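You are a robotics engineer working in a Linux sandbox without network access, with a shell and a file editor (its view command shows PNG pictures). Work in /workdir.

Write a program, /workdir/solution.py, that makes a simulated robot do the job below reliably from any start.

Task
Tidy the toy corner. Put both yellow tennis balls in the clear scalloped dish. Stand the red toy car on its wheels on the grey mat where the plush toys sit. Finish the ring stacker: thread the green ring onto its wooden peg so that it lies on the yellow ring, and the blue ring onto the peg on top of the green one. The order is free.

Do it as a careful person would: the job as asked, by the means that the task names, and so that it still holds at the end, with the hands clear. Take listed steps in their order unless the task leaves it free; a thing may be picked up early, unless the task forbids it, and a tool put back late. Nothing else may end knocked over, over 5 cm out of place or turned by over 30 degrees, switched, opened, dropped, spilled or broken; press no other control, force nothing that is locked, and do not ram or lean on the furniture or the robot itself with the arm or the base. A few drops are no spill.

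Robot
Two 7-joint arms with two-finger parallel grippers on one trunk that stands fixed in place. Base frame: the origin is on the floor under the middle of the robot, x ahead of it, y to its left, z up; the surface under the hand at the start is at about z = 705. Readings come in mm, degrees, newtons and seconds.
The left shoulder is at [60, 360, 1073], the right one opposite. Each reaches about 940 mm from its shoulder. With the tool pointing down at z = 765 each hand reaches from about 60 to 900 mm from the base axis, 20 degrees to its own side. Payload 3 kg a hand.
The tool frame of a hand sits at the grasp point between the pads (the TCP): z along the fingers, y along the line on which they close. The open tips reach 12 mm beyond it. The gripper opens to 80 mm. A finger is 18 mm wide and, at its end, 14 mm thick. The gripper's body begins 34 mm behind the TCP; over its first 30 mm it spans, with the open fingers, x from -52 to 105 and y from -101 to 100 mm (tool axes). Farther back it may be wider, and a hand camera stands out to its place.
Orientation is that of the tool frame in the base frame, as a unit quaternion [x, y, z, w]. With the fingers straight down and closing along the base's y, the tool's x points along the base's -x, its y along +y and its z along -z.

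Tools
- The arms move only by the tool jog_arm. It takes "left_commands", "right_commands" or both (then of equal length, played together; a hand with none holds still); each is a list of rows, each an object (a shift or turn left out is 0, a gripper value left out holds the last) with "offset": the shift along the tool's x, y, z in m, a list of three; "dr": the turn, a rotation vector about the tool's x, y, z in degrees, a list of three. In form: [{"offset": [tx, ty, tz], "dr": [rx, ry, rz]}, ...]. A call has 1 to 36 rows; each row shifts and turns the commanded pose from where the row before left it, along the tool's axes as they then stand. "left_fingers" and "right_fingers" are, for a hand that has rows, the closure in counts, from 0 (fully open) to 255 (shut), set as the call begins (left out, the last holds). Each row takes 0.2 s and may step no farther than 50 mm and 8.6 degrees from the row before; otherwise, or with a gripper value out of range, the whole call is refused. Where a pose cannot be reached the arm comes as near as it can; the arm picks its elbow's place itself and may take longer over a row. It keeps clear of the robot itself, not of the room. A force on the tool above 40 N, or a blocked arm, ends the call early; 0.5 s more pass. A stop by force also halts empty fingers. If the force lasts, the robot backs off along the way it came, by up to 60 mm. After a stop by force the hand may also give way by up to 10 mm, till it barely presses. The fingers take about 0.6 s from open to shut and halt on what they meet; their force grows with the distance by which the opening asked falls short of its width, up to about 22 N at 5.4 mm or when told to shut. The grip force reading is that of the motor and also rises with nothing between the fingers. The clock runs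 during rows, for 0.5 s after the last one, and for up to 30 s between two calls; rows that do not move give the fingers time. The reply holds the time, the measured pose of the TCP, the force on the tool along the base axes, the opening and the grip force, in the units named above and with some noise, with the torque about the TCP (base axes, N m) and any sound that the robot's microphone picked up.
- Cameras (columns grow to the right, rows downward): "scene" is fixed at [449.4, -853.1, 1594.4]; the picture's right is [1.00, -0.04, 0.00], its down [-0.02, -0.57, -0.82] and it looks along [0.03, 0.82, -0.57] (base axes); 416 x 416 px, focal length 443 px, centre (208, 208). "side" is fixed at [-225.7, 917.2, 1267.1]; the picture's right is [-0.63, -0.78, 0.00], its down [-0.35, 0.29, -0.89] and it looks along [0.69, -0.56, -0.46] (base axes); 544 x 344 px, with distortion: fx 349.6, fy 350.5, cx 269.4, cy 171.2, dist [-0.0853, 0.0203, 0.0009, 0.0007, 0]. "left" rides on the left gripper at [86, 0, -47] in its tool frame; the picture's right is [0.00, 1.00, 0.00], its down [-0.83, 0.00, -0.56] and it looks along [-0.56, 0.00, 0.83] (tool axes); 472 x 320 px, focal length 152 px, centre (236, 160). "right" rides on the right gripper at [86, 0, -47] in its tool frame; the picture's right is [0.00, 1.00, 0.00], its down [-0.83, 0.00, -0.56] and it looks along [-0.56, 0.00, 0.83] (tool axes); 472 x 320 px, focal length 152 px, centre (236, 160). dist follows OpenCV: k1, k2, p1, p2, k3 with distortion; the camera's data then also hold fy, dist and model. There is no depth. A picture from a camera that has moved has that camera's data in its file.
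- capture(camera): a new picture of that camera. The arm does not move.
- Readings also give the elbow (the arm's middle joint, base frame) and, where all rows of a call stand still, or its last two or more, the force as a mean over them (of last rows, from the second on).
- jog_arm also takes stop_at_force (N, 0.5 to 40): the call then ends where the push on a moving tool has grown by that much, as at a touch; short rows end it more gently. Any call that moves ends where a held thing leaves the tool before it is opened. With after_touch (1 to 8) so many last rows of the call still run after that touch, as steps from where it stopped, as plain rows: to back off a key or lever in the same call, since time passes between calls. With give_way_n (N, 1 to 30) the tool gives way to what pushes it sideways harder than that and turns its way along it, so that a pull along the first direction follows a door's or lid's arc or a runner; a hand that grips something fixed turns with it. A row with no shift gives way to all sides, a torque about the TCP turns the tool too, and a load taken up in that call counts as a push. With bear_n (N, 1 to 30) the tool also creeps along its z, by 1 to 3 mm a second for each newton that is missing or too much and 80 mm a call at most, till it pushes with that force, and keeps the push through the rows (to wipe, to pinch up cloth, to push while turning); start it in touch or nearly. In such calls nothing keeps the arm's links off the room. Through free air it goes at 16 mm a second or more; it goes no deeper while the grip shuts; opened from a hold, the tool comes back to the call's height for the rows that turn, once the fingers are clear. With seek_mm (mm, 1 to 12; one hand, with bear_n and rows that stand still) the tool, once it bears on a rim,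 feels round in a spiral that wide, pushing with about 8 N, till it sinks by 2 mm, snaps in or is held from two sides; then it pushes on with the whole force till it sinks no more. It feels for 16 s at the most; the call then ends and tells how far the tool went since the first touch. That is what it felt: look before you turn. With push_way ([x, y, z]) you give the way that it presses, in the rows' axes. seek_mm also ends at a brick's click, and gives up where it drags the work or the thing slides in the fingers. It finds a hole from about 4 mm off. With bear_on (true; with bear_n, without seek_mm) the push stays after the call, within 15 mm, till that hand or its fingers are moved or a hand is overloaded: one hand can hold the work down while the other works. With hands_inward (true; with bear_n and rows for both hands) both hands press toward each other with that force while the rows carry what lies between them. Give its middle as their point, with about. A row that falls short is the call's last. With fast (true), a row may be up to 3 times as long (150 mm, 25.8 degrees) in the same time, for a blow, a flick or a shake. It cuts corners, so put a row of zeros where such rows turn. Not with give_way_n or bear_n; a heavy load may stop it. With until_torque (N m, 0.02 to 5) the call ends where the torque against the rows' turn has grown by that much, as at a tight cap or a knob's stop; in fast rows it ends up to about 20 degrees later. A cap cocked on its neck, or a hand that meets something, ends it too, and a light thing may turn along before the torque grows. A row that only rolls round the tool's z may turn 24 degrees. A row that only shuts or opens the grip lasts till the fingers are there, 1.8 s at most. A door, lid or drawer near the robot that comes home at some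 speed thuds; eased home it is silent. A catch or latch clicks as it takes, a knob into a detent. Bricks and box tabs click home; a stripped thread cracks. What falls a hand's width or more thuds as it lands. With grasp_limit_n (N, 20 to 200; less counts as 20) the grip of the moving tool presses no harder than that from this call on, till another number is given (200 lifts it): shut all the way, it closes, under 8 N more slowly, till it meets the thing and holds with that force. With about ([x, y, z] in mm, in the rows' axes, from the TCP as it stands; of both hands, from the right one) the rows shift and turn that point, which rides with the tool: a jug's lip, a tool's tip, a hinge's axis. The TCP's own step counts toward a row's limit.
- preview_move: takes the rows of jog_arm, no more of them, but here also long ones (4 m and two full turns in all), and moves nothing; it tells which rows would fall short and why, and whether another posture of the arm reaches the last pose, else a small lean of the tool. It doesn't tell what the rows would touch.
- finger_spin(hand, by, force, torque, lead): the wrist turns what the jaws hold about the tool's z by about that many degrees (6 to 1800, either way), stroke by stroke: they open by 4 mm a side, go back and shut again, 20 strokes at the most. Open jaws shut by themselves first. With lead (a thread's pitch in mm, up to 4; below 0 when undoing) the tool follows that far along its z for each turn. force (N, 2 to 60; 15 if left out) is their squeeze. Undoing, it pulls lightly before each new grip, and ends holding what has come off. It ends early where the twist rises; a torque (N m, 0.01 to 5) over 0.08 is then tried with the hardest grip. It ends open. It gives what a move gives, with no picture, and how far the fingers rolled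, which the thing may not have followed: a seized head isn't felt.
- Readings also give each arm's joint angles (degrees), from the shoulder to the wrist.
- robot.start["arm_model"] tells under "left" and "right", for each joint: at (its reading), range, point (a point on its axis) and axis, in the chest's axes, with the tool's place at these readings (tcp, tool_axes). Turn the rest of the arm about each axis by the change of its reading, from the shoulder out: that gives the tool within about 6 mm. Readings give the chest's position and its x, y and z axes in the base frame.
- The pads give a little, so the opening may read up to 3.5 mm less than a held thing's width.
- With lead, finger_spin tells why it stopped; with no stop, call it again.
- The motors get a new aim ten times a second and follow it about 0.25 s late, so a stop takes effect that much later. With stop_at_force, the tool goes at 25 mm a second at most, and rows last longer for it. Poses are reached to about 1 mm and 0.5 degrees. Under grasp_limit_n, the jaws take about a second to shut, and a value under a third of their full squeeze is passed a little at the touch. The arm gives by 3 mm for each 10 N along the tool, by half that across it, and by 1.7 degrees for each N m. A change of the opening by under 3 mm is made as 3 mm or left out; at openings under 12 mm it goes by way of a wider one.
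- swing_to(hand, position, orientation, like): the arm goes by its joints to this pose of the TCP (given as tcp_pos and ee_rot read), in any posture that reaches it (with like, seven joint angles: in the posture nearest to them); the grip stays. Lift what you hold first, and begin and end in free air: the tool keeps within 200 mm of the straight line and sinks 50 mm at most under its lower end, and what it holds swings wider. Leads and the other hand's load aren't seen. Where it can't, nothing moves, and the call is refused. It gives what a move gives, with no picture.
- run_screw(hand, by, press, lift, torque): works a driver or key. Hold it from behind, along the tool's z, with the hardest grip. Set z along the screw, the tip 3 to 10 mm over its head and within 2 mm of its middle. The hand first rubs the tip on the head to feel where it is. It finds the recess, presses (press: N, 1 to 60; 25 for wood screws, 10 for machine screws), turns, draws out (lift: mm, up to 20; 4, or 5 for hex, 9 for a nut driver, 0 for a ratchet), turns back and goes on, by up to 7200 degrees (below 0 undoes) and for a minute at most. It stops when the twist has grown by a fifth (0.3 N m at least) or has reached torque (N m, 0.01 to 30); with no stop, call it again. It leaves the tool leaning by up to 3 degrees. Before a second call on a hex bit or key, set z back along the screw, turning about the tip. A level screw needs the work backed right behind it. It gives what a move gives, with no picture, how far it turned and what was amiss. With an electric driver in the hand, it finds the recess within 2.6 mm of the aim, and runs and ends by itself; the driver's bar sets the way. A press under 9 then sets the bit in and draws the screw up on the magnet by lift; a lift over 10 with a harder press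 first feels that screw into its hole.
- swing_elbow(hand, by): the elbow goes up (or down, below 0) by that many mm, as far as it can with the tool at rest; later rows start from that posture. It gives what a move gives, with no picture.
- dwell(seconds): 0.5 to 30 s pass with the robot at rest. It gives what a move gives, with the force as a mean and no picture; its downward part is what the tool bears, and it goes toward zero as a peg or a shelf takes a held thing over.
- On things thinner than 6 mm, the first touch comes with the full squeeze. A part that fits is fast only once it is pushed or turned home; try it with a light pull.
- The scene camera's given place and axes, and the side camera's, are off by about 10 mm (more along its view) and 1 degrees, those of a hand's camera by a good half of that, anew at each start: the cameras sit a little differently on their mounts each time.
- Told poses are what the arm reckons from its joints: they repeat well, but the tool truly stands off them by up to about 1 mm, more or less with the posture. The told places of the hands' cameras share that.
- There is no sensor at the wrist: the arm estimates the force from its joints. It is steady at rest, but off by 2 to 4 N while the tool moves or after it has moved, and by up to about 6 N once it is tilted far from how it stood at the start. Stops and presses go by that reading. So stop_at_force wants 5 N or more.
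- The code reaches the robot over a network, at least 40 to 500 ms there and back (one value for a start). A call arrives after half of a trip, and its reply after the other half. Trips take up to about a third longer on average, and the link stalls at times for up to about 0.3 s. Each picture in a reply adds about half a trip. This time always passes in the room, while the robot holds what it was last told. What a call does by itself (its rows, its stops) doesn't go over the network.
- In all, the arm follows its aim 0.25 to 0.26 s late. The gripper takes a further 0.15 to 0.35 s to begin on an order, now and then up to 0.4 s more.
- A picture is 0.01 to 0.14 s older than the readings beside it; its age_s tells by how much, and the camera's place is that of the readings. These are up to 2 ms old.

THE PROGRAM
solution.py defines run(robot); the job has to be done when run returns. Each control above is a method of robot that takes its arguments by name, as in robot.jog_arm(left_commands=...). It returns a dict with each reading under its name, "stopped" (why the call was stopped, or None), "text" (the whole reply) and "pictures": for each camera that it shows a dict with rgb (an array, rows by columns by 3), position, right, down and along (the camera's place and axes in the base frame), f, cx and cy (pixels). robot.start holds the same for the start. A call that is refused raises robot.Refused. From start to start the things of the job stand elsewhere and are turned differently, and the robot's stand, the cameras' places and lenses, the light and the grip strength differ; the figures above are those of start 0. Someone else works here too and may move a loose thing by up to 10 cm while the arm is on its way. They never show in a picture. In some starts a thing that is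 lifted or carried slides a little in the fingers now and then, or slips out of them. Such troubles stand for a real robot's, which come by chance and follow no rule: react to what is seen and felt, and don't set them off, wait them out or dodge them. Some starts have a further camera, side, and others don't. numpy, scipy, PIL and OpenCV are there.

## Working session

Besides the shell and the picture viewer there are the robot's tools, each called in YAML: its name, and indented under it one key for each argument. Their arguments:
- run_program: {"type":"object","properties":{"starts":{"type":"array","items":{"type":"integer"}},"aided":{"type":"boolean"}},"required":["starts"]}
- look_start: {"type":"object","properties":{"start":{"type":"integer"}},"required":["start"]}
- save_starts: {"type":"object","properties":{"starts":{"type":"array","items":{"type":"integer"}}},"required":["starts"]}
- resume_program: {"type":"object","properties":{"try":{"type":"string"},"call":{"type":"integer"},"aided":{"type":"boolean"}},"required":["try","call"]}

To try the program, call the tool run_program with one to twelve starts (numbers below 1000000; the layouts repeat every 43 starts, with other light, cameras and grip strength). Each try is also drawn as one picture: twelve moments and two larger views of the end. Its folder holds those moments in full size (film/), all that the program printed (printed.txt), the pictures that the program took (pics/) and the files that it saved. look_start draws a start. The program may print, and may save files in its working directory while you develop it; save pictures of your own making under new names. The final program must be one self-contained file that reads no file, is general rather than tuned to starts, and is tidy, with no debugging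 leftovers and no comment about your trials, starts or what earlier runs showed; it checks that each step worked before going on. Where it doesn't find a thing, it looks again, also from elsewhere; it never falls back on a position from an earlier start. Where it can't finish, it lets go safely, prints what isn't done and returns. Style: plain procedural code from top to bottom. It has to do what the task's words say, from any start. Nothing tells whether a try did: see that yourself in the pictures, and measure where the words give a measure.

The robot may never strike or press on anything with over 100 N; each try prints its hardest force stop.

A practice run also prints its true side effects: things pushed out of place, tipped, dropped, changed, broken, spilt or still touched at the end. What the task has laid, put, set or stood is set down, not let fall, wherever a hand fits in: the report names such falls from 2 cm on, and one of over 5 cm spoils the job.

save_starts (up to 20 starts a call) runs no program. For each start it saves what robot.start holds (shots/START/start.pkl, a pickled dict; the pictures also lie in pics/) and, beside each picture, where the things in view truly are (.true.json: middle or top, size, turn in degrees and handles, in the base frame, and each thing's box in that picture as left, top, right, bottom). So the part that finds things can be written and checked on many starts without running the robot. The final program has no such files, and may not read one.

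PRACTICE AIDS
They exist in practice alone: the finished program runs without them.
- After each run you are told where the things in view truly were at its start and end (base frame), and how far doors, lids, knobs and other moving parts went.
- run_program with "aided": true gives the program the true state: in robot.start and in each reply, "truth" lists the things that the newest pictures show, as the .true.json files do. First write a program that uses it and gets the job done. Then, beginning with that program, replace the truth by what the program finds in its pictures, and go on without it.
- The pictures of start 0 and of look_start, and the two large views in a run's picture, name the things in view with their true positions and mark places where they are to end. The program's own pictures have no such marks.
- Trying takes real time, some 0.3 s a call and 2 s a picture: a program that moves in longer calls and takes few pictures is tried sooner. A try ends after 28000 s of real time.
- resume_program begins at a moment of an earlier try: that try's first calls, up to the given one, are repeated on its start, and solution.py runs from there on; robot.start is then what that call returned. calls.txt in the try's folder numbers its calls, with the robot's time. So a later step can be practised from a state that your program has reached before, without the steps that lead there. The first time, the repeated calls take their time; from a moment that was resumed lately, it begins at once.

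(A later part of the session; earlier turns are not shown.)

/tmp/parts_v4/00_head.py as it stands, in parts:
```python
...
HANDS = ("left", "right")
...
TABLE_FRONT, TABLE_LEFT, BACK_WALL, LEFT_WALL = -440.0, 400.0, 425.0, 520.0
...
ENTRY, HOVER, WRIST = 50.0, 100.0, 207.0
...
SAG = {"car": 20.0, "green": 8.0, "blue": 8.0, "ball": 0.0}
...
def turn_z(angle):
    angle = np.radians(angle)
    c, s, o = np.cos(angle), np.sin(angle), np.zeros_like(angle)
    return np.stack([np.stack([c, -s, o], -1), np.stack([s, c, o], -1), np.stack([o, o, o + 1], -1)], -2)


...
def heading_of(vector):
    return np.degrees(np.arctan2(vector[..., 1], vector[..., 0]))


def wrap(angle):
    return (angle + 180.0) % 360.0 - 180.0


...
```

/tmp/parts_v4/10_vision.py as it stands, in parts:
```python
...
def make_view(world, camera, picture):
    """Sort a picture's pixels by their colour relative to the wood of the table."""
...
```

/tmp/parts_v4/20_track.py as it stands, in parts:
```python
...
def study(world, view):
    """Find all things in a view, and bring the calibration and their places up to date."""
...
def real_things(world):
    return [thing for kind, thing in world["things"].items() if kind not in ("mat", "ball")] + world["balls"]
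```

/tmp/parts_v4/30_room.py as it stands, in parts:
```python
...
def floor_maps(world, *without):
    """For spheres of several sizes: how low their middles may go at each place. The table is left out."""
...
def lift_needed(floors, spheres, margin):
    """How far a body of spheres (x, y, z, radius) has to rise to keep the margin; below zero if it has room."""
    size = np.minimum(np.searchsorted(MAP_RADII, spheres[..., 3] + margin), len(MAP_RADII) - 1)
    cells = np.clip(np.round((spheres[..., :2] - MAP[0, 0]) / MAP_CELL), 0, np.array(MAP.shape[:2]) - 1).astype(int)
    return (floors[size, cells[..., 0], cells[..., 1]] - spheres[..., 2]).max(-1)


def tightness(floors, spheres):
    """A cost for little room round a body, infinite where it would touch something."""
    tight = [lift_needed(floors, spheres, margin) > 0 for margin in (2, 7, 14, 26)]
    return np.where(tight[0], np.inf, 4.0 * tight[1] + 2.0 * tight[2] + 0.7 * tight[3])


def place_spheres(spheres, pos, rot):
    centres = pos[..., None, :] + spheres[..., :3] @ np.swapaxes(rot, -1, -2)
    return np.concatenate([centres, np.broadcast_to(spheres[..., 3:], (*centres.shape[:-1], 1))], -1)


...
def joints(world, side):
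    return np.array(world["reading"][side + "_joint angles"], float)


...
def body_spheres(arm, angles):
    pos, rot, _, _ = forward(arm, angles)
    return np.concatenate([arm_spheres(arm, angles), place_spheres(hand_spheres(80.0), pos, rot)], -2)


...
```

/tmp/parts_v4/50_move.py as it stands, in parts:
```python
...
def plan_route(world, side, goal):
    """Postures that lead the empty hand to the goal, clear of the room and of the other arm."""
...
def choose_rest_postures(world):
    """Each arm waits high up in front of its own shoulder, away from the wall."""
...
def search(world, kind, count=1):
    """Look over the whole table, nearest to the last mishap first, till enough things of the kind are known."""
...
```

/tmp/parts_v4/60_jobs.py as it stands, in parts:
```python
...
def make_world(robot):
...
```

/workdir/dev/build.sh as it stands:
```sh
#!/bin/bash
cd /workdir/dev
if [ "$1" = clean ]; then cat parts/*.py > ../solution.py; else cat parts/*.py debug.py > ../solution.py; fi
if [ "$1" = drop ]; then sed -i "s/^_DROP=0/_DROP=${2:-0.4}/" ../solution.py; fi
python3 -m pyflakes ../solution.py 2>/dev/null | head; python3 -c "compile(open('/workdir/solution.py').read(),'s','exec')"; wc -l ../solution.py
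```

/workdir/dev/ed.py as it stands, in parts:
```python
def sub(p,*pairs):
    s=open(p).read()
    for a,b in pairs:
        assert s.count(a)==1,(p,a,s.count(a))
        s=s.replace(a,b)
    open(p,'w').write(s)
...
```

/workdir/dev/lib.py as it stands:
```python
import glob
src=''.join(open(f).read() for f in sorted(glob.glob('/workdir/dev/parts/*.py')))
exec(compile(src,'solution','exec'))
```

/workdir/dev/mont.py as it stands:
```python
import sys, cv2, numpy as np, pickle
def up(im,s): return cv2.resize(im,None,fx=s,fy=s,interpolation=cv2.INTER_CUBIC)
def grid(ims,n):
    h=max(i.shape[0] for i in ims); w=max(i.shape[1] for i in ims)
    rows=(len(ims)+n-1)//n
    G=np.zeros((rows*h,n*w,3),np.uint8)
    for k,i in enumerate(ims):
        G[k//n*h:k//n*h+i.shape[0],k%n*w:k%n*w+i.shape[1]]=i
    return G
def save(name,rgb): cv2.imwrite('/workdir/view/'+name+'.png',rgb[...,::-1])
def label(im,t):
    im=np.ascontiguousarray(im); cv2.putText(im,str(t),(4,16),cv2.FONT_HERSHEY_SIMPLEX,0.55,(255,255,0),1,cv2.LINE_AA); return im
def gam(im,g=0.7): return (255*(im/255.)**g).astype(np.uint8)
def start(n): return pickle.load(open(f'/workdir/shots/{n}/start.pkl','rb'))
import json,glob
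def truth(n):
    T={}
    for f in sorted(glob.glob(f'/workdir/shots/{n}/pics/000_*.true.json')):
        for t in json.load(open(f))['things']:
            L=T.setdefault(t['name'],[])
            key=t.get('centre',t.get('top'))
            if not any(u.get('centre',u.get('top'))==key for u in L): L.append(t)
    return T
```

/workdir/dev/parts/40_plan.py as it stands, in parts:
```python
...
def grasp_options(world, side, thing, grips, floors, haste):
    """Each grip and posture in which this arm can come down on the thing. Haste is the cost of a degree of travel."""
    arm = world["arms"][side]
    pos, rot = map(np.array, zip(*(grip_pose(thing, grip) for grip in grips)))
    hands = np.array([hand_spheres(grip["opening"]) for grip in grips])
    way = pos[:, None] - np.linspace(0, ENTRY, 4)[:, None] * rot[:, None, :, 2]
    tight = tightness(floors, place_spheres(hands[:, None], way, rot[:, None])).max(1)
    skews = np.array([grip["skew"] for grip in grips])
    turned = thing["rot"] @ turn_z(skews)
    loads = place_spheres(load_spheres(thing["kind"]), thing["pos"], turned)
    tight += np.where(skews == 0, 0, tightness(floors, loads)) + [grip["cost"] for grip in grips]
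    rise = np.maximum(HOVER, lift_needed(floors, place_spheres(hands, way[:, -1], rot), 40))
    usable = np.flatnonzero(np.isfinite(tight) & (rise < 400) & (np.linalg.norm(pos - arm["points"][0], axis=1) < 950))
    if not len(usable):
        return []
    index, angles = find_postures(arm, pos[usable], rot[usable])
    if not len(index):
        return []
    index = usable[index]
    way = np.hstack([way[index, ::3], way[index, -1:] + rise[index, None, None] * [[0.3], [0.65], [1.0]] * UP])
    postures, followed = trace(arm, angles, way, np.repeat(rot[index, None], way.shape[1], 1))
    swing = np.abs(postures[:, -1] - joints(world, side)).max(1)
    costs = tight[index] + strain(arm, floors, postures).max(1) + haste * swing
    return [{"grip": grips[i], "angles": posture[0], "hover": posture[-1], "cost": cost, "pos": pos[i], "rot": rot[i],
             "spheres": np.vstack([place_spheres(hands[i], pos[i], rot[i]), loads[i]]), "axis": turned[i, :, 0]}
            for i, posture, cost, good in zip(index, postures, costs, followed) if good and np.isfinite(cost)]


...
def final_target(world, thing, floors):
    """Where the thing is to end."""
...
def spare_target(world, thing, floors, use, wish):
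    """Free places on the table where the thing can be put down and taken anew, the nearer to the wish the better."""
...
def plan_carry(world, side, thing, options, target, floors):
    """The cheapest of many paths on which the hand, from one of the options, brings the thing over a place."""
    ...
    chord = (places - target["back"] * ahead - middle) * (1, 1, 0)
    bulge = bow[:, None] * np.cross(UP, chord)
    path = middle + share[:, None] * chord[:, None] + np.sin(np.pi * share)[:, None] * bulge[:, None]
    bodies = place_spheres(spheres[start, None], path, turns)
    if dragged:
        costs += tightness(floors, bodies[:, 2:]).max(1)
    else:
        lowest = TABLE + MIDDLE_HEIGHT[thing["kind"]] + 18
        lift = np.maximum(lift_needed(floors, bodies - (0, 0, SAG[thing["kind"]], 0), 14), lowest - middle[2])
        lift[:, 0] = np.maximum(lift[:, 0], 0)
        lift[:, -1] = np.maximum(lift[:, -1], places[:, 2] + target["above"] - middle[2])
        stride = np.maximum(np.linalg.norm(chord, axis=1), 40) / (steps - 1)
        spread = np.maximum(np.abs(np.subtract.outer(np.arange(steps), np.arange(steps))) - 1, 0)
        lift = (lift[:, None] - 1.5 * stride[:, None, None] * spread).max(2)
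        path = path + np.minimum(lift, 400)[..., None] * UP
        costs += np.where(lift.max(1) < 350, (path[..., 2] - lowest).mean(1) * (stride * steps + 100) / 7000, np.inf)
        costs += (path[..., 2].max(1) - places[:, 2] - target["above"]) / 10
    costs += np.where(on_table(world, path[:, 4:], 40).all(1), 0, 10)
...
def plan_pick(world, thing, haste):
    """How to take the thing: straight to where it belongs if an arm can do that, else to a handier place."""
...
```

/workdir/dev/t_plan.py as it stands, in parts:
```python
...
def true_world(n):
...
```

```bash
cd /workdir/dev && python - <<'EOF'
from ed import *
sub('parts/30_room.py',
('''def tightness(floors, spheres):
''','''def lift_over(floors, spheres, margin, beside_wall):
    """The lift needed, and where a wall is so near that no lift helps and the smaller margin has to do."""
    lift = lift_needed(floors, spheres, margin)
    walled = lift > 1000
    lift[walled] = lift_needed(floors, spheres[walled], beside_wall)
    return lift, walled


def tightness(floors, spheres):
'''))
sub('parts/40_plan.py',
('''    rise = np.maximum(HOVER, lift_needed(floors, place_spheres(hands, way[:, -1], rot), 40))
''','''    rise, walled = lift_over(floors, place_spheres(hands, way[:, -1], rot), 40, 14)
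    rise, tight = np.maximum(HOVER, rise), tight + 4 * walled
'''),
('''        lift = np.maximum(lift_needed(floors, bodies - (0, 0, SAG[thing["kind"]], 0), 14), lowest - middle[2])
''','''        lift, walled = lift_over(floors, bodies - (0, 0, SAG[thing["kind"]], 0), 14, 0)
        lift, costs = np.maximum(lift, lowest - middle[2]), costs + 1.5 * walled.sum(1)
'''))
EOF
cat > t_noise.py <<'EOF'
from t_plan import *
reps=int(sys.argv[1]); 
for n in map(int,sys.argv[2:]):
  worst={}; fails=[]
  for rep in range(reps):
    rng=np.random.default_rng(100*n+rep); w=true_world(n); w['dice']=rng
    w['corner']=w['corner']+np.r_[rng.normal(0,2.5,2),0]
    for t in real_things(w): t['pos']=t['pos']+np.r_[rng.normal(0,2,2),0]
    choose_rest_postures(w)
    for j,th in enumerate([w['things'][k] for k in ('car','green','blue')]+w['balls']):
        for tr in range(5):
            p=plan_pick(w,th,0.01)
            if p is None: fails.append(th['kind']+' NONE'); break
            o=p['option']; key=th['kind'][:2]+str(j); worst[key]=max(worst.get(key,0),round(p['cost']))
            # the carry is planned again from the grip, a little off
            d=np.r_[rng.normal(0,1.5,2),0]; th['pos']=th['pos']+d
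            o2=dict(o,pos=o['pos']+d,spheres=o['spheres']+np.r_[d,0],cost=0.); fl=floor_maps(w,th)
            tg=final_target(w,th,fl) if p['use']=='place' else spare_target(w,th,fl,p['use'],p['wish'])
            if not any(plan_carry(w,p['side'],th,[o2],tg,fl) is not None for _ in range(3)): fails.append(th['kind']+' CARRY')
            turn=wrap(heading_of(p['path'][-1][1][:,0])-heading_of(o['rot'][:,0]))
            th['pos']=p['place']; th['rot']=turn_z(turn+o['grip']['skew'])@th['rot'] if th['kind']=='car' else th['rot']
            if p['use']=='place': break
            th['shifts']+=1
        else: fails.append(th['kind']+' LOOP')
  print(n,worst,fails or '',flush=True)
EOF
(OMP_NUM_THREADS=1 python t_noise.py 6 37 & OMP_NUM_THREADS=1 python t_noise.py 6 38 ; wait); python t_plan.py 37 38
```

```text
37 {'ca0': 10, 'gr1': 5, 'bl2': 4, 'ba3': 13, 'ba4': 8} 
38 {'ca0': 26, 'gr1': 7, 'bl2': 4, 'ba3': 4, 'ba4': 6} 
37 9s ca:r place c9 L49 t28 z18 | gr:r place c5 L44 t-22 z158 | bl:r place c4 L44 t-30 z158 | ba:l place c8 L45 t0 z45 | ba:l place c7 L15 t-14 z48
38 11s ca:l drag182 c25 L21 t81 z0 | ca:l place c3 L43 t0 z18 | gr:r place c6 L44 t82 z158 | bl:r place c4 L44 t-28 z158 | ba:l place c3 L15 t0 z45 | ba:r place c5 L0 t-2 z45
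```

```bash
cd /workdir/dev && (OMP_NUM_THREADS=1 python t_noise.py 3 $(seq 0 20) > /tmp/n1.txt 2>&1 & OMP_NUM_THREADS=1 python t_noise.py 3 $(seq 21 41) > /tmp/n2.txt 2>&1; wait); cat /tmp/n1.txt /tmp/n2.txt | tr -d "'{}:,"
```

```text
Still running in the background as job /tmp/bash_jobs.1000/8626dd3c84f8 (pid 7504).
```

```bash
cat /tmp/bash_jobs.1000/8626dd3c84f8/stdout; cd /workdir; grep -h "moved toy car" runs/0{1,2}*/log.txt 2>/dev/null | wc -l; python - <<'EOF'
import glob,re,numpy as np
# displacements of things that happened while no load was held, straight after a descent
for f in sorted(glob.glob('/workdir/runs/*/log.txt')):
    L=open(f).read().split('\n')
    for i,l in enumerate(L):
        m=re.search(r'moved toy car \[(.*?)\] -> \[(.*?)\]',l)
        if m and any('grasp car' in x and 'False' in x for x in L[i:i+4]):
            a,b=[np.array(eval(g)) for g in m.groups()]
            far=lambda p:min(np.hypot(p[0]-60,p[1]-s) for s in(360,-360))
            print(f.split('/')[3],a[:2],b[:2],'d %.0f far %.0f -> %.0f'%(np.linalg.norm(a-b),far(a),far(b)), 'NOTDONE' if 'Not done' in open(f.replace('log','printed')).read() else '')
print(len(glob.glob('/workdir/runs/*/log.txt')))
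EOF
```

```text
0 ca0 5 gr1 5 bl2 4 ba3 3 ba4 8 
1 ca0 5 gr1 5 bl2 4 ba3 4 ba4 5 
2 ca0 19 gr1 5 bl2 4 ba3 4 ba4 8 
3 ca0 6 gr1 5 bl2 4 ba3 5 ba4 9 
4 ca0 23 gr1 6 bl2 4 ba3 4 ba4 7 
5 ca0 31 gr1 5 bl2 4 ba3 4 ba4 9 
6 ca0 25 gr1 5 bl2 4 ba3 4 ba4 9 
7 ca0 24 gr1 7 bl2 4 ba3 5 ba4 11 
8 ca0 22 gr1 5 bl2 5 ba3 4 ba4 9 
9 ca0 31 gr1 5 bl2 4 ba3 4 ba4 6 
10 ca0 22 gr1 4 bl2 4 ba3 3 ba4 6 
11 ca0 4 gr1 5 bl2 4 ba3 3 ba4 7 
12 ca0 3 gr1 4 bl2 4 ba3 3 ba4 7 
13 ca0 28 gr1 5 bl2 3 ba3 3 ba4 8 
14 ca0 17 gr1 4 bl2 4 ba3 5 ba4 6 
15 ca0 12 gr1 4 bl2 3 ba3 4 ba4 7 
16 ca0 38 gr1 4 bl2 10 ba3 5 ba4 6 
17 ca0 24 gr1 4 bl2 3 ba3 3 ba4 8 
18 ca0 19 gr1 5 bl2 5 ba3 3 ba4 8 
19 ca0 34 gr1 5 bl2 3 ba3 4 ba4 12 
20 ca0 52 gr1 4 bl2 4 ba3 3 ba4 8 
21 ca0 33 gr1 5 bl2 4 ba3 4 ba4 9 
22 ca0 2 gr1 5 bl2 4 ba3 3 ba4 8 
23 ca0 2 gr1 4 bl2 3 ba3 4 ba4 7 
24 ca0 10 gr1 4 bl2 3 ba3 4 ba4 6 
25 ca0 29 gr1 4 bl2 3 ba3 3 ba4 8 
26 ca0 8 gr1 7 bl2 4 ba3 4 ba4 9 
27 ca0 34 gr1 6 bl2 4 ba3 3 ba4 8 
28 ca0 3 gr1 4 bl2 4 ba3 4 ba4 7 
29 ca0 21 gr1 5 bl2 4 ba3 5 ba4 6 
30 ca0 20 gr1 4 bl2 3 ba3 3 ba4 8 
31 ca0 25 gr1 6 bl2 4 ba3 3 ba4 7 
32 ca0 28 gr1 6 bl2 4 ba3 3 ba4 7 
33 ca0 40 gr1 4 bl2 3 ba3 3 ba4 10 
34 ca0 30 gr1 4 bl2 4 ba3 4 ba4 7 
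35 ca0 28 gr1 6 bl2 4 ba3 4 ba4 6 
36 ca0 40 gr1 6 bl2 4 ba3 4 ba4 9 
37 ca0 10 gr1 5 bl2 4 ba3 8 ba4 8 
38 ca0 26 gr1 7 bl2 4 ba3 4 ba4 6 
39 ca0 2 gr1 5 bl2 4 ba3 3 ba4 6 
40 ca0 18 gr1 5 bl2 3 ba3 4 ba4 7 
41 ca0 3 gr1 6 bl2 5 ba3 4 ba4 7 
262
006_start19 [931. 183.] [905. 133.] d 56 far 889 -> 875 NOTDONE
007_start19 [825. 308.] [734. 343.] d 97 far 767 -> 674 
008_start9 [ 925. -134.] [864. -70.] d 88 far 894 -> 855 
009_start45 [809. 276.] [867. 306.] d 65 far 754 -> 809 
010_start55 [804.  -6.] [873. -18.] d 70 far 824 -> 882 
014_start113 [751. 126.] [805. 110.] d 56 far 730 -> 786 
014_start86 [912. 179.] [824. 210.] d 93 far 871 -> 779 
014_start88 [825. 247.] [733. 227.] d 94 far 773 -> 686 
014_start93 [ 824. -174.] [968. -94.] d 165 far 786 -> 946 NOTDONE
015_start139 [916. 232.] [966. 288.] d 75 far 866 -> 909 
015_start154 [894. -17.] [832.  51.] d 92 far 902 -> 832 
018_start28 [904. 200.] [977. 174.] d 77 far 859 -> 936 
019_start186 [ 790. -398.] [ 815. -338.] d 65 far 731 -> 755 
023_start122 [781. 231.] [875. 300.] d 117 far 732 -> 817 
024_start165 [941. 197.] [999. 216.] d 61 far 896 -> 950 NOTDONE
024_start78 [914.  63.] [951. 150.] d 95 far 904 -> 915 
024_start82 [778. 147.] [698. 145.] d 80 far 749 -> 673 
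119
```

```bash
cd /workdir/dev && cat > t_curtain.py <<'EOF'
from t_plan import *
for n in map(int,sys.argv[1:]):
    w=true_world(n); choose_rest_postures(w); c=w['corner']; th=w['balls'][0]; w['balls'][1]['pos']=w['things']['dish']['pos']*(1,1,0)+(30,0,742)
    w['things']['car']['pos']=c+(140,150,31)
    print(n,c)
    for y in (320,340,350,358,375):
        row=[]
        for x in (-200,-130,-90,-50,-10,40,90):
            th['pos']=c+(x,y,33); th.pop('aim',None)
            p=plan_pick(w,th,0.01); row.append('----' if p is None else '%s%3.0f'%(p['use'][0],p['cost']))
        print(y,*row,flush=True)
EOF
(OMP_NUM_THREADS=1 python t_curtain.py 37 38 > /tmp/k1.txt & OMP_NUM_THREADS=1 python t_curtain.py 36 33 > /tmp/k2.txt; wait); cat /tmp/k1.txt /tmp/k2.txt; cd .. && dev/build.sh
```

```text
37 [712. -16. 705.]
320 p  9 p  7 p 10 p 10 p 10 p 10 p 11
340 p  8 p  9 p 10 p 10 p 11 p 11 p 11
350 p  9 p  9 p 10 p 18 p 18 p 19 p 19
358 p  9 p  9 p 10 ---- ---- ---- ----
375 p 10 p  9 p 18 ---- ---- ---- ----
38 [712.  84. 705.]
320 p  7 p  7 p 10 p 10 p 10 p 11 p 11
340 p  6 p 10 p 10 p 11 p 11 p 11 p 11
350 p  6 p  9 p 11 p 19 p 18 p 19 p 20
358 p  6 p  9 p 11 p 23 p 24 p 24 p 25
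375 p  6 p 10 p 18 ---- ---- ---- ----
36 [662. 234. 705.]
320 p  6 p  7 p 10 p 11 p 12 p 10 p 11
340 p  7 p 10 p 12 p 12 p 11 p 11 p 14
350 p  6 p 10 p 12 p 14 p 17 p 19 p 19
358 p  7 p 10 p 13 p 25 p 27 p 27 p 28
375 p  7 p 10 p 17 ---- ---- ---- ----
33 [662. 334. 705.]
320 p  7 p  8 p 10 p 12 p 12 p 11 p 14
340 p  7 p  9 p 11 p 12 p 12 p 12 p 14
350 p  7 p  9 p 11 p 15 p 18 p 20 p 20
358 p  7 p 10 p 12 p 25 p 27 p 28 p 28
375 p  7 p 11 p 18 ---- ---- ---- ----
1589 ../solution.py
```

run_program:
  starts: [80,123,166,209,124,208]
  aided: true

```text
start 80: the program ran to its end; ended at 279 s after 126 calls; force stops 0; side effects: none; picture: runs/025_start80/film.png
truly, at the start (base frame, mm): tennis ball middle [702.0, 328.0, 738.0], turned 84.0 degrees; clear scalloped dish middle [551.0, -35.0, 720.0], turned -20.0 degrees; tennis ball middle [479.0, 299.0, 738.0], turned 140.0 degrees; toy car middle [897.0, -129.0, 736.0], turned 34.0 degrees; grey top top [915.0, 208.0, 705.0], turned -90.0 degrees; green stacking ring middle [382.0, -375.0, 714.0], turned -150.0 degrees; ring stacker middle [824.0, -315.0, 776.0], turned -152.0 degrees; blue stacking ring middle [528.0, -351.0, 714.0], turned 37.0 degrees; yellow stacking ring middle [824.0, -315.0, 766.0], turned -152.0 degrees; orange stacking ring middle [824.0, -315.0, 748.0], turned -152.0 degrees; red stacking ring middle [824.0, -315.0, 730.0], turned -152.0 degrees; red cube block middle [680.0, -590.0, 721.0], turned -90.0 degrees
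truly, at the end (base frame, mm): tennis ball middle [551.0, 5.0, 742.0], turned 84.0 degrees; clear scalloped dish middle [551.0, -35.0, 720.0], turned -20.0 degrees; tennis ball middle [526.0, -75.0, 742.0], turned 83.0 degrees; toy car middle [806.0, 89.0, 736.0], turned 58.0 degrees; grey top top [915.0, 208.0, 705.0], turned -90.0 degrees; green stacking ring middle [824.0, -314.0, 784.0], turned 179.0 degrees; ring stacker middle [824.0, -315.0, 776.0], turned -152.0 degrees; blue stacking ring middle [825.0, -314.0, 802.0], turned 57.0 degrees
truly, parts that move: shape sorter lid turns from 0 (shut) to 115 (open) degrees: -0 at the start, -0 to -0 on the way, -0 at the end; rear wheels of the red toy car turns from 0 (shut) to 360 (open) degrees: 0 at the start, -0.4 to 2.3 on the way, -0.4 at the end; front wheels of the red toy car turns from 0 (shut) to 360 (open) degrees: 0 at the start, -0.2 to 1.7 on the way, 1 at the end
end t278 pics 35 cpu 59

start 123: the program ran to its end; ended at 287 s after 126 calls; force stops 0; side effects: none; picture: runs/025_start123/film.png
truly, at the start (base frame, mm): tennis ball middle [702.0, 328.0, 738.0], turned 84.0 degrees; clear scalloped dish middle [551.0, -35.0, 720.0], turned -20.0 degrees; tennis ball middle [479.0, 299.0, 738.0], turned 140.0 degrees; toy car middle [897.0, -129.0, 736.0], turned 34.0 degrees; grey top top [915.0, 208.0, 705.0], turned -90.0 degrees; green stacking ring middle [382.0, -375.0, 714.0], turned -150.0 degrees; ring stacker middle [824.0, -315.0, 776.0], turned -152.0 degrees; blue stacking ring middle [528.0, -351.0, 714.0], turned 37.0 degrees; yellow stacking ring middle [824.0, -315.0, 766.0], turned -152.0 degrees; orange stacking ring middle [824.0,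 -315.0, 748.0], turned -152.0 degrees; red stacking ring middle [824.0, -315.0, 730.0], turned -152.0 degrees
truly, at the end (base frame, mm): tennis ball middle [538.0, -4.0, 742.0], turned 84.0 degrees; clear scalloped dish middle [551.0, -35.0, 720.0], turned -20.0 degrees; tennis ball middle [581.0, -72.0, 742.0], turned 128.0 degrees; toy car middle [805.0, 89.0, 736.0], turned 57.0 degrees; grey top top [915.0, 208.0, 705.0], turned -90.0 degrees; green stacking ring middle [825.0, -315.0, 784.0], turned 163.0 degrees; ring stacker middle [824.0, -315.0, 776.0], turned -152.0 degrees; blue stacking ring middle [825.0, -315.0, 802.0], turned -3.0 degrees
truly, parts that move: left birch drawer slides from 0 (shut) to 304 (open) mm: 0 at the start, 0 to 0 on the way, 0 at the end; shape sorter lid turns from 0 (shut) to 115 (open) degrees: -0 at the start, -0 to -0 on the way, -0 at the end; top grey drawer slides from 0 (shut) to 296 (open) mm: 0 at the start, 0 to 0 on the way, 0 at the end; rear wheels of the red toy car turns from 0 (shut) to 360 (open) degrees: 0 at the start, -2.1 to 0.9 on the way, -2.1 at the end; front wheels of the red toy car turns from 0 (shut) to 360 (open) degrees: 0 at the start, -1.6 to 0 on the way, -1.6 at the end
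end t287 pics 35 cpu 61

start 166: the program ran to its end; ended at 264 s after 125 calls; force stops 0; side effects: none; picture: runs/025_start166/film.png
truly, at the start (base frame, mm): tennis ball middle [702.0, 328.0, 738.0], turned 84.0 degrees; clear scalloped dish middle [551.0, -35.0, 720.0], turned -20.0 degrees; tennis ball middle [479.0, 299.0, 738.0], turned 140.0 degrees; toy car middle [897.0, -129.0, 736.0], turned 34.0 degrees; grey top top [915.0, 208.0, 705.0], turned -90.0 degrees; green stacking ring middle [382.0, -375.0, 714.0], turned -150.0 degrees; ring stacker middle [824.0, -315.0, 776.0], turned -152.0 degrees; blue stacking ring middle [528.0, -351.0, 714.0], turned 37.0 degrees; yellow stacking ring middle [824.0, -315.0, 766.0], turned -152.0 degrees; orange stacking ring middle [824.0, -315.0, 748.0], turned -152.0 degrees; red stacking ring middle [824.0, -315.0, 730.0], turned -152.0 degrees
truly, at the end (base frame, mm): tennis ball middle [536.0, -94.0, 742.0], turned 98.0 degrees; clear scalloped dish middle [551.0, -35.0, 720.0], turned -20.0 degrees; tennis ball middle [530.0, -3.0, 742.0], turned 140.0 degrees; toy car middle [807.0, 92.0, 736.0], turned 58.0 degrees; grey top top [915.0, 208.0, 705.0], turned -90.0 degrees; green stacking ring middle [825.0, -316.0, 784.0], turned -92.0 degrees; ring stacker middle [824.0, -315.0, 776.0], turned -152.0 degrees; blue stacking ring middle [824.0, -316.0, 802.0], turned 67.0 degrees
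truly, parts that move: shape sorter lid turns from 0 (shut) to 115 (open) degrees: -0 at the start, -0 to -0 on the way, -0 at the end; left birch drawer slides from 0 (shut) to 304 (open) mm: 0 at the start, 0 to 0 on the way, 0 at the end; rear wheels of the red toy car turns from 0 (shut) to 360 (open) degrees: 0 at the start, 0 to 1.9 on the way, 1.9 at the end; top grey drawer slides from 0 (shut) to 296 (open) mm: 0 at the start, 0 to 0 on the way, 0 at the end; front wheels of the red toy car turns from 0 (shut) to 360 (open) degrees: 0 at the start, 0 to 1.6 on the way, 1.6 at the end; middle grey drawer slides from 0 (shut) to 296 (open) mm: 0 at the start, 0 to 0 on the way, 0 at the end
t0 plan_route NONE (0.7s)
end t264 pics 36 cpu 61

start 209: the program ran to its end; ended at 280 s after 127 calls; force stops 0; side effects: none; picture: runs/025_start209/film.png
truly, at the start (base frame, mm): tennis ball middle [702.0, 328.0, 738.0], turned 84.0 degrees; clear scalloped dish middle [551.0, -35.0, 720.0], turned -20.0 degrees; tennis ball middle [479.0, 299.0, 738.0], turned 140.0 degrees; toy car middle [897.0, -129.0, 736.0], turned 34.0 degrees; grey top top [915.0, 208.0, 705.0], turned -90.0 degrees; green stacking ring middle [382.0, -375.0, 714.0], turned -150.0 degrees; ring stacker middle [824.0, -315.0, 776.0], turned -152.0 degrees; blue stacking ring middle [528.0, -351.0, 714.0], turned 37.0 degrees; yellow stacking ring middle [824.0, -315.0, 766.0], turned -152.0 degrees; orange stacking ring middle [824.0, -315.0, 748.0], turned -152.0 degrees; red stacking ring middle [824.0, -315.0, 730.0], turned -152.0 degrees
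truly, at the end (base frame, mm): tennis ball middle [552.0, -8.0, 742.0], turned 84.0 degrees; clear scalloped dish middle [551.0, -35.0, 720.0], turned -20.0 degrees; tennis ball middle [545.0, -91.0, 742.0], turned 138.0 degrees; toy car middle [806.0, 91.0, 736.0], turned 58.0 degrees; grey top top [915.0, 208.0, 705.0], turned -90.0 degrees; green stacking ring middle [825.0, -314.0, 784.0], turned -167.0 degrees; ring stacker middle [824.0, -315.0, 776.0], turned -152.0 degrees; blue stacking ring middle [824.0, -316.0, 802.0], turned 58.0 degrees
truly, parts that move: left birch drawer slides from 0 (shut) to 304 (open) mm: 0 at the start, 0 to 0 on the way, 0 at the end; shape sorter lid turns from 0 (shut) to 115 (open) degrees: -0 at the start, -0 to -0 on the way, -0 at the end; rear wheels of the red toy car turns from 0 (shut) to 360 (open) degrees: 0 at the start, -0.1 to 0.1 on the way, 0.1 at the end; front wheels of the red toy car turns from 0 (shut) to 360 (open) degrees: 0 at the start, -1.6 to 0 on the way, -1.4 at the end
end t280 pics 35 cpu 61

start 124: the program ran to its end; ended at 322 s after 131 calls; force stops 0; side effects: none; picture: runs/025_start124/film.png
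truly, at the start (base frame, mm): tennis ball middle [700.0, 319.0, 738.0], turned 86.0 degrees; clear scalloped dish middle [567.0, 64.0, 720.0], turned 102.0 degrees; tennis ball middle [297.0, 273.0, 738.0], turned -52.0 degrees; toy car middle [873.0, 29.0, 736.0], turned -113.0 degrees; grey top top [915.0, 308.0, 705.0], turned -90.0 degrees; green stacking ring middle [309.0, -2.0, 714.0], turned -95.0 degrees; ring stacker middle [880.0, -212.0, 776.0], turned 76.0 degrees; blue stacking ring middle [605.0, -282.0, 714.0], turned -60.0 degrees; yellow stacking ring middle [880.0, -212.0, 766.0], turned 76.0 degrees; orange stacking ring middle [880.0, -212.0, 748.0], turned 76.0 degrees
truly, at the end (base frame, mm): tennis ball middle [599.0, 27.0, 742.0], turned 87.0 degrees; clear scalloped dish middle [567.0, 64.0, 720.0], turned 102.0 degrees; tennis ball middle [532.0, 80.0, 742.0], turned -52.0 degrees; toy car middle [868.0, 236.0, 736.0], turned -3.0 degrees; grey top top [915.0, 308.0, 705.0], turned -90.0 degrees; green stacking ring middle [881.0, -212.0, 784.0], turned -169.0 degrees; ring stacker middle [880.0, -212.0, 776.0], turned 76.0 degrees; blue stacking ring middle [881.0, -213.0, 802.0], turned -113.0 degrees
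truly, parts that move: shape sorter lid turns from 0 (shut) to 115 (open) degrees: -0 at the start, -0 to -0 on the way, -0 at the end; left birch drawer slides from 0 (shut) to 304 (open) mm: 0 at the start, 0 to 0 on the way, 0 at the end; front wheels of the red toy car turns from 0 (shut) to 360 (open) degrees: -0 at the start, -6.5 to -0 on the way, -6.5 at the end; rear wheels of the red toy car turns from 0 (shut) to 360 (open) degrees: -0 at the start, -409 to -0 on the way, -409 at the end; top grey drawer slides from 0 (shut) to 296 (open) mm: 0 at the start, 0 to 0 on the way, 0 at the end; middle grey drawer slides from 0 (shut) to 296 (open) mm: 0 at the start, 0 to 0 on the way, 0 at the end
end t322 pics 37 cpu 64

start 208: the program ran to its end; ended at 331 s after 149 calls; force stops 0; side effects: none; picture: runs/025_start208/film.png
truly, at the start (base frame, mm): tennis ball middle [614.0, 551.0, 738.0], turned -37.0 degrees; clear scalloped dish middle [500.0, 333.0, 720.0], turned -90.0 degrees; tennis ball middle [310.0, 563.0, 738.0], turned 63.0 degrees; toy car middle [941.0, 197.0, 736.0], turned 18.0 degrees; grey top top [865.0, 459.0, 705.0], turned -90.0 degrees; green stacking ring middle [295.0, -43.0, 714.0], turned -70.0 degrees; ring stacker middle [837.0, 44.0, 776.0], turned -162.0 degrees; blue stacking ring middle [548.0, -77.0, 714.0], turned -1.0 degrees
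truly, at the end (base frame, mm): tennis ball middle [522.0, 283.0, 742.0], turned -19.0 degrees; clear scalloped dish middle [500.0, 333.0, 720.0], turned -90.0 degrees; tennis ball middle [463.0, 350.0, 742.0], turned 62.0 degrees; toy car middle [815.0, 384.0, 736.0], turned -2.0 degrees; grey top top [865.0, 459.0, 705.0], turned -90.0 degrees; green stacking ring middle [836.0, 45.0, 784.0], turned -1.0 degrees; ring stacker middle [837.0, 44.0, 776.0], turned -162.0 degrees; blue stacking ring middle [837.0, 43.0, 802.0], turned -1.0 degrees; green hexagon block middle [608.0, -499.0, 724.0], turned -39.0 degrees
truly, parts that move: shape sorter lid turns from 0 (shut) to 115 (open) degrees: -0 at the start, -0 to -0 on the way, -0 at the end; rear wheels of the red toy car turns from 0 (shut) to 360 (open) degrees: -0 at the start, -108.7 to 187.4 on the way, 183.2 at the end; front wheels of the red toy car turns from 0 (shut) to 360 (open) degrees: -0 at the start, -51.2 to 243.7 on the way, 238.3 at the end
t83 grasp car left place False (0.3s)
t145 STOP jog_arm green z26 the held thing left the tool; the commanded pose i
t145 carry place None (1.1s)
end t331 pics 43 cpu 72
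```

```bash
cd /workdir; head -12 runs/025_start166/log.txt | cut -c1-220; grep survey runs/025_start166/log.txt | cut -c1-260; for r in 025_start208 023_start36; do echo "== $r"; grep -B7 -A9 "STOP jog_arm green" runs/$r/log.txt | cut -c1-210; done; echo; grep -H "left the tool" runs/*/printed.txt | cut -c1-90
```

```text
t0 plan_route NONE (0.7s)
  #1 t6 swing_to l   p [ 350.6  201.  1078.7] q [3, -37, 21, 148, 15, 76, 4] dq 1 F [1.3, -1.4, -0.6] w 80.0  
  #2 t7 swing_to l   p [ 359.8  292.6 1094.8] q [12, -46, 0, 155, 0, 71, 12] dq 1 F [-0.2, -1.8, 0.8] w 80.0  
  #3 t10 swing_to r   p [ 499.6 -471.9  947.8] q [-2, -4, -3, 145, -50, 47, -58] dq 2 F [-0.5, 1.8, -1.2] w 80.0  
 #4 look 1 right st(q0.73 d480)[ 0.3 -0.7] bl(q1.00 d366)[0.4 0.8] gr(q0.91 d370)[-0.   2.2]
  #5 t14 swing_to r   p [ 724.5 -394.   971.7] q [-2, 33, -2, 84, 0, 75, -3] dq 2 F [-0.5, 1.4, -2.5] w 80.0  
 #6 look 2 right ma(q0.49 d501)@[714. -15. 705.] st(q0.85 d343)[ 1.2 -0.9] ca(q0.98 d477)[ 1.9 -1. ]y-0 bl(q1.00 d344)[0.8 0.7] di(q0.60 d472)[ 3.4 -2.7]
  #7 t18 swing_to r   p [ 479.9 -319.7  947.8] q [-3, -7, -2, 148, 45, 52, 52] dq 1 F [0.6, 2.4, 0.0] w 80.0  
 #8 look 3 right ma(q0.39 d473)@[711. -14. 705.] st(q0.84 d446)[-0.4  0.1] ca(q0.87 d541)[-0.2  0.7]y-0 bl(q0.95 d338)[-0.6  0.1] di(q0.91 d383)[-0.8 -2.4] gr(q0.89 d359)[-0.8  0.4]
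  #9 t21 swing_to r   p [ 437.9 -407.3 1028.3] q [-14, -24, -1, 150, 22, 60, 14] dq 1 F [-0.4, 2.3, -2.5] w 80.0  
  #10 t23 swing_to r   p [ 359.6 -500.3 1095. ] q [-28, -41, 2, 152, 2, 68, -27] dq 1 F [-1.3, 1.3, -0.4] w 80.0  
  #11 t25 swing_to l   p [ 478.1  211.8 1030. ] q [-12, -18, 26, 144, 28, 53, 51] dq 1 F [0.2, 0.5, 1.0] w 80.0  
t38 survey scene [-3.3  5.3  0.1] [-0.7 -0.2 -0.1] right [ 3.5 -7.  -0.6] [ 0.  -0.1  0.2] left [  3.1  -2.6 -11.6] [-0.2 -0.4 -0.1] side [ 8.4  3.9 -2.3] [ 0.2 -0.2 -0.2] corner [711.1 -12.5 705. ] (12.7s)
== 025_start208
  #58 t129 jog_arm r 1  p [318.1 -16.6 857.4] q [59, 26, -7, 117, 4, 82, -1]  F [3.5, -1.3, 1.8] w 79.9  
  #59 t134 jog_arm r 21  p [318.4 -16.5 757.3] q [57, 38, -5, 114, 5, 72, -1]  F [1.4, 1.7, -0.4] w 79.9  
 #60 look 17 right gr(q0.91 d149)[-0.7 -1.4]
  #61 t137 jog_arm r 11  p [295.2 -42.6 721.3] q [58, 40, -5, 120, 6, 64, -2]  F [3.6, -0.2, -0.7] w 79.9  
  #62 t138 jog_arm r 1 255 p [295.2 -42.6 721.3] q [58, 40, -5, 120, 6, 64, -2]  F [3.5, -0.2, -0.6] w 70.5  
t138 grasp green right place True (0.1s)
  #63 t145 jog_arm r 20  p [476.8  -4.2 738.4] q [59, 49, -11, 99, -25, 66, -30]  F [2.3, -4.5, -1.2] w 0.0 stopped in row 14 (right hand): the held thing left the tool; the commanded pose is now the measured o
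t145 STOP jog_arm green z26 the held thing left the tool; the commanded pose i
t145 glide short by [-105.4  -22.7   -0.9] (0.0s)
t145 carry place None (1.1s)
  #64 t146 jog_arm r 1 0 p [476.8  -4.2 738.4] q [59, 49, -11, 99, -25, 66, -30]  F [2.3, -4.5, -1.2] w 79.9  
  #65 t149 jog_arm r 10  p [472.4  30.  874.7] q [61, 36, -9, 97, -25, 80, -34]  F [1.5, -3.8, -2.4] w 79.9  
  #66 t151 dwell r   p [472.4  30.  874.7] q [61, 36, -9, 97, -25, 80, -34]  F [1.5, -3.8, -2.3] w 79.9  
 #67 look 18 right st(q0.76 d440)[-0.5 -1.9] gr(q0.99 d269)[ 0.1 -1.5] bl(q1.00 d292)[ 0.  -1.6]
      moved green stacking ring [295.0, -43.0, 714.0] -> [436.0, -2.0, 714.0]
t151 plan_pick green@[436.  -4. 714.] right place c4.6 head -40 lean 44 -> [836.  42. 784.] (2.8s)
  #68 t157 swing_to r   p [408.1  20.1 857.4] q [73, 22, -15, 127, -51, 52, -42] dq 2 F [4.8, -5.0, -0.3] w 79.9  
== 023_start36
  #53 t109 jog_arm r 1  p [317.9 -15.3 857.3] q [59, 26, -7, 117, 4, 82, -1]  F [-0.1, 0.6, 1.3] w 80.0  
  #54 t114 jog_arm r 21  p [317.9 -15.4 757.7] q [58, 38, -5, 114, 5, 72, -1]  F [-0.9, 0.8, 2.0] w 80.0  
 #55 look 15 right gr(q0.91 d137)[-1.4 -0.7]
  #56 t117 jog_arm r 11  p [294.7 -41.4 721.4] q [57, 40, -4, 120, 6, 64, -2]  F [1.5, 0.6, -0.3] w 80.0  
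  #57 t118 jog_arm r 1 255 p [294.7 -41.5 721.4] q [57, 40, -4, 120, 6, 64, -2]  F [1.4, 0.5, -0.3] w 70.8  
t118 grasp green right place True (0.1s)
  #58 t126 jog_arm r 20  p [580.8  19.3 739.5] q [57, 54, -14, 92, -42, 53, -48]  F [0.5, 0.4, -0.1] w 0.0 stopped in row 20 (right hand): the held thing left the tool; the commanded pose is now the measured on
t126 STOP jog_arm green z27 the held thing left the tool; the commanded pose i
t126 glide short by [-0.2  0.7  0.1] (0.0s)
t126 carry place None (1.1s)
  #59 t127 jog_arm r 1 0 p [580.9  19.3 739.5] q [57, 54, -14, 92, -42, 53, -48]  F [0.5, 0.4, -0.1] w 80.0  
  #60 t130 jog_arm r 10  p [560.4  46.9 875.9] q [60, 38, -12, 97, -40, 64, -54]  F [2.6, -0.5, 0.0] w 80.0  
  #61 t132 dwell r   p [560.5  47.  875.6] q [60, 38, -12, 97, -40, 64, -54]  F [2.5, -0.4, 0.0] w 80.0  
 #62 look 16 right st(q0.83 d341)[-0.9 -0.1] gr(q0.98 d258)[-0.6 -0.7] bl(q0.89 d280)[-0.5 -1.1]
      moved green stacking ring [295.0, -43.0, 714.0] -> [548.0, 18.0, 714.0]
t132 plan_pick green@[547.  17. 714.] right place c4.0 head -50 lean 44 -> [836.  44. 784.] (2.9s)
  #63 t137 swing_to r   p [524.5  45.  857.9] q [62, 36, -12, 105, -44, 59, -49] dq 3 F [1.7, 0.3, 0.1] w 80.0  

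runs/003_start0/printed.txt:line left t 17.4 p [319.7, 190.9, 879.9] q [29, 5, -1, 144, 9,
runs/005_start0/printed.txt:t110 STOP jog_arm stopped in row 5 (left hand): the held thing
runs/007_start19/printed.txt:t155 STOP jog_arm stopped in row 4 (left hand): the held thin
runs/007_start2/printed.txt:t174 STOP jog_arm stopped in row 4 (left hand): the held thing
runs/007_start3/printed.txt:t86 STOP jog_arm stopped in row 4 (left hand): the held thing 
runs/007_start4/printed.txt:t134 STOP jog_arm stopped in row 6 (right hand): the held thin
runs/008_start13/printed.txt:t212 STOP jog_arm stopped in row 1 (left hand): the held thin
runs/009_start53/printed.txt:t105 STOP jog_arm green z27 the held thing left the tool; the
runs/009_start53/printed.txt:t193 STOP jog_arm  the held thing left the tool; the commande
runs/010_start55/printed.txt:t218 STOP jog_arm blue z54 the held thing left the tool; the 
runs/010_start59/printed.txt:t209 STOP jog_arm green z28 the held thing left the tool; the
runs/011_start26/printed.txt:t183 STOP jog_arm blue z83 the held thing left the tool; the 
runs/011_start27/printed.txt:t197 STOP jog_arm green z106 the held thing left the tool; th
runs/011_start29/printed.txt:t139 STOP jog_arm green z54 the held thing left the tool; the
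runs/014_start113/printed.txt:t168 STOP jog_arm green z27 the held thing left the tool; th
runs/014_start86/printed.txt:t143 STOP jog_arm green z27 the held thing left the tool; the
runs/014_start91/printed.txt:t95 STOP jog_arm green z27 the held thing left the tool; the 
runs/014_start99/printed.txt:t349 STOP jog_arm  the held thing left the tool; the commande
runs/017_start0/printed.txt:t62 STOP jog_arm car z31 the held thing left the tool; the com
runs/017_start28/printed.txt:t63 STOP jog_arm car z31 the held thing left the tool; the co
runs/019_start177/printed.txt:t149 STOP jog_arm blue z39 the held thing left the tool; the
runs/019_start183/printed.txt:t111 STOP jog_arm green z28 the held thing left the tool; th
runs/019_start184/printed.txt:t217 STOP jog_arm  the held thing left the tool; the command
runs/019_start187/printed.txt:t208 STOP jog_arm  the held thing left the tool; the command
runs/020_start194/printed.txt:t234 STOP jog_arm blue z58 the held thing left the tool; the
runs/020_start198/printed.txt:t135 STOP jog_arm green z27 the held thing left the tool; th
runs/020_start198/printed.txt:t162 STOP jog_arm green z28 the held thing left the tool; th
runs/020_start198/printed.txt:t195 STOP jog_arm green z44 the held thing left the tool; th
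runs/020_start216/printed.txt:t270 STOP jog_arm  the held thing left the tool; the command
runs/020_start223/printed.txt:t265 STOP jog_arm ball z69 the held thing left the tool; the
runs/023_start36/printed.txt:t126 STOP jog_arm green z27 the held thing left the tool; the
runs/023_start79/printed.txt:t213 STOP jog_arm  the held thing left the tool; the commande
runs/024_start78/printed.txt:t210 STOP jog_arm  the held thing left the tool; the commande
runs/025_start208/printed.txt:t145 STOP jog_arm green z26 the held thing left the tool; th
```

```bash
cd /workdir && python - <<'EOF'
import pickle,glob,numpy as np
print(sorted(glob.glob('runs/025_start166/pics/000*')))
EOF
diff -r /tmp/parts_v4 dev/parts
```

```text
['runs/025_start166/pics/000_left.json', 'runs/025_start166/pics/000_left.png', 'runs/025_start166/pics/000_right.json', 'runs/025_start166/pics/000_right.png', 'runs/025_start166/pics/000_scene.json', 'runs/025_start166/pics/000_scene.png', 'runs/025_start166/pics/000_side.json', 'runs/025_start166/pics/000_side.png']
diff -r /tmp/parts_v4/30_room.py dev/parts/30_room.py
76a77,84
> def lift_over(floors, spheres, margin, beside_wall):
>     """The lift needed, and where a wall is so near that no lift helps and the smaller margin has to do."""
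>     lift = lift_needed(floors, spheres, margin)
>     walled = lift > 1000
>     lift[walled] = lift_needed(floors, spheres[walled], beside_wall)
>     return lift, walled
> 
> 
diff -r /tmp/parts_v4/40_plan.py dev/parts/40_plan.py
15c15
<     """Holds on one end of the car: across its axle, on one wheel, or at the edge of reach on the tip of its body."""
---
>     """Holds on one end of the car: on the tip of its body, on its cabin, across its axle, or on one wheel."""
18a19,20
>         grips += [make_grip("drag", heading, lean, (end * 18 - 8, 0, 21), CAR_WIDTH, skew=skew, doubt=9)
>                   for skew in (0, -18, 18)]
56c58,59
<     rise = np.maximum(HOVER, lift_needed(floors, place_spheres(hands, way[:, -1], rot), 40))
---
>     rise, walled = lift_over(floors, place_spheres(hands, way[:, -1], rot), 40, 14)
>     rise, tight = np.maximum(HOVER, rise), tight + 4 * walled
175c178,179
<         lift = np.maximum(lift_needed(floors, bodies - (0, 0, SAG[thing["kind"]], 0), 14), lowest - middle[2])
---
>         lift, walled = lift_over(floors, bodies - (0, 0, SAG[thing["kind"]], 0), 14, 0)
>         lift, costs = np.maximum(lift, lowest - middle[2]), costs + 1.5 * walled.sum(1)
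```

save_starts:
  starts: [166,209,252,295,73,116,159,83,126,169]

```text
shots/166: start.pkl, pics/000_scene.true.json, pics/000_right.true.json, pics/000_left.true.json, pics/000_side.true.json
shots/209: start.pkl, pics/000_scene.true.json, pics/000_right.true.json, pics/000_left.true.json, pics/000_side.true.json
shots/252: start.pkl, pics/000_scene.true.json, pics/000_right.true.json, pics/000_left.true.json, pics/000_side.true.json
shots/295: start.pkl, pics/000_scene.true.json, pics/000_right.true.json, pics/000_left.true.json, pics/000_side.true.json
shots/73: start.pkl, pics/000_scene.true.json, pics/000_right.true.json, pics/000_left.true.json, pics/000_side.true.json
shots/116: start.pkl, pics/000_scene.true.json, pics/000_right.true.json, pics/000_left.true.json, pics/000_side.true.json
shots/159: start.pkl, pics/000_scene.true.json, pics/000_right.true.json, pics/000_left.true.json, pics/000_side.true.json
shots/83: start.pkl, pics/000_scene.true.json, pics/000_right.true.json, pics/000_left.true.json, pics/000_side.true.json
shots/126: start.pkl, pics/000_scene.true.json, pics/000_right.true.json, pics/000_left.true.json, pics/000_side.true.json
shots/169: start.pkl, pics/000_scene.true.json, pics/000_right.true.json, pics/000_left.true.json, pics/000_side.true.json
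```

```bash
cd /workdir && grep -H "plan_route NONE" runs/0{09,1,2}*/printed.txt | cut -c1-70; cat dev/mont.py | head -20; ls shots | tr '\n' ' '
```

```text
runs/014_start113/printed.txt:t0 plan_route NONE (0.8s)
runs/025_start166/printed.txt:t0 plan_route NONE (0.7s)
import sys, cv2, numpy as np, pickle
def up(im,s): return cv2.resize(im,None,fx=s,fy=s,interpolation=cv2.INTER_CUBIC)
def grid(ims,n):
    h=max(i.shape[0] for i in ims); w=max(i.shape[1] for i in ims)
    rows=(len(ims)+n-1)//n
    G=np.zeros((rows*h,n*w,3),np.uint8)
    for k,i in enumerate(ims):
        G[k//n*h:k//n*h+i.shape[0],k%n*w:k%n*w+i.shape[1]]=i
    return G
def save(name,rgb): cv2.imwrite('/workdir/view/'+name+'.png',rgb[...,::-1])
def label(im,t):
    im=np.ascontiguousarray(im); cv2.putText(im,str(t),(4,16),cv2.FONT_HERSHEY_SIMPLEX,0.55,(255,255,0),1,cv2.LINE_AA); return im
def gam(im,g=0.7): return (255*(im/255.)**g).astype(np.uint8)
def start(n): return pickle.load(open(f'/workdir/shots/{n}/start.pkl','rb'))
import json,glob
def truth(n):
    T={}
    for f in sorted(glob.glob(f'/workdir/shots/{n}/pics/000_*.true.json')):
        for t in json.load(open(f))['things']:
            L=T.setdefault(t['name'],[])
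0 1 10 11 116 12 126 13 14 15 159 16 166 169 17 18 19 2 20 209 21 22 23 24 25 252 26 27 28 29 295 3 30 31 32 33 34 35 36 37 38 39 4 40 41 5 6 7 73 8 83 9 
```

```bash
cd /workdir/dev && cat > t_first.py <<'EOF'
from t_plan import *
class R: pass
for n in map(int,sys.argv[1:]):
    r=R(); r.start=start(n); w=make_world(r); P=r.start['pictures']
    for c in sorted(P,key=lambda c:c not in HANDS): study(w,make_view(w,c,P[c]))
    choose_rest_postures(w); T=truth(n); tc=np.array(T['grey top'][0]['top'])-[203,224,0.]
    fl=floor_maps(w); arm=w['arms']['left']; S=body_spheres(arm,joints(w,'left'))
    marg=[m for m in (0,6,14,25,50) if lift_needed(fl,S,m)>0]
    ok=sum(plan_route(w,'left',arm['rest']) is not None for _ in range(12))
    print(n,'corner err',None if w['corner'] is None else (w['corner']-tc)[:2].round(),'wall gap %.0f'%(tc[1]+LEFT_WALL-(S[:,1]+S[:,3]).max()),'violates',marg[:1],'routes %d/12'%ok,flush=True)
EOF
(OMP_NUM_THREADS=1 python t_first.py 166 209 252 295 73 116 159 83 126 169 37 30 40 27 $(seq 0 12) > /tmp/f1.txt & OMP_NUM_THREADS=1 python t_first.py $(seq 13 26) 28 29 31 32 33 34 35 36 38 39 41 > /tmp/f2.txt; wait); cat /tmp/f1.txt /tmp/f2.txt | awk '!/violates \[\] routes 12/'; cat /tmp/f1.txt /tmp/f2.txt | wc -l
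```

```text
166 corner err [ 4. -1.] wall gap 53 violates [50] routes 11/12
209 corner err [-2.  3.] wall gap 50 violates [50] routes 12/12
116 corner err [-2. -2.] wall gap 70 violates [] routes 11/12
159 corner err [1. 1.] wall gap 86 violates [] routes 11/12
126 corner err [2. 1.] wall gap 53 violates [50] routes 12/12
40 corner err [ 2. -1.] wall gap 51 violates [50] routes 10/12
1 corner err [4. 1.] wall gap 71 violates [] routes 11/12
7 corner err [1. 2.] wall gap 48 violates [50] routes 11/12
11 corner err [ 0. -0.] wall gap 40 violates [50] routes 7/12
18 corner err [3. 0.] wall gap 35 violates [50] routes 11/12
52
```

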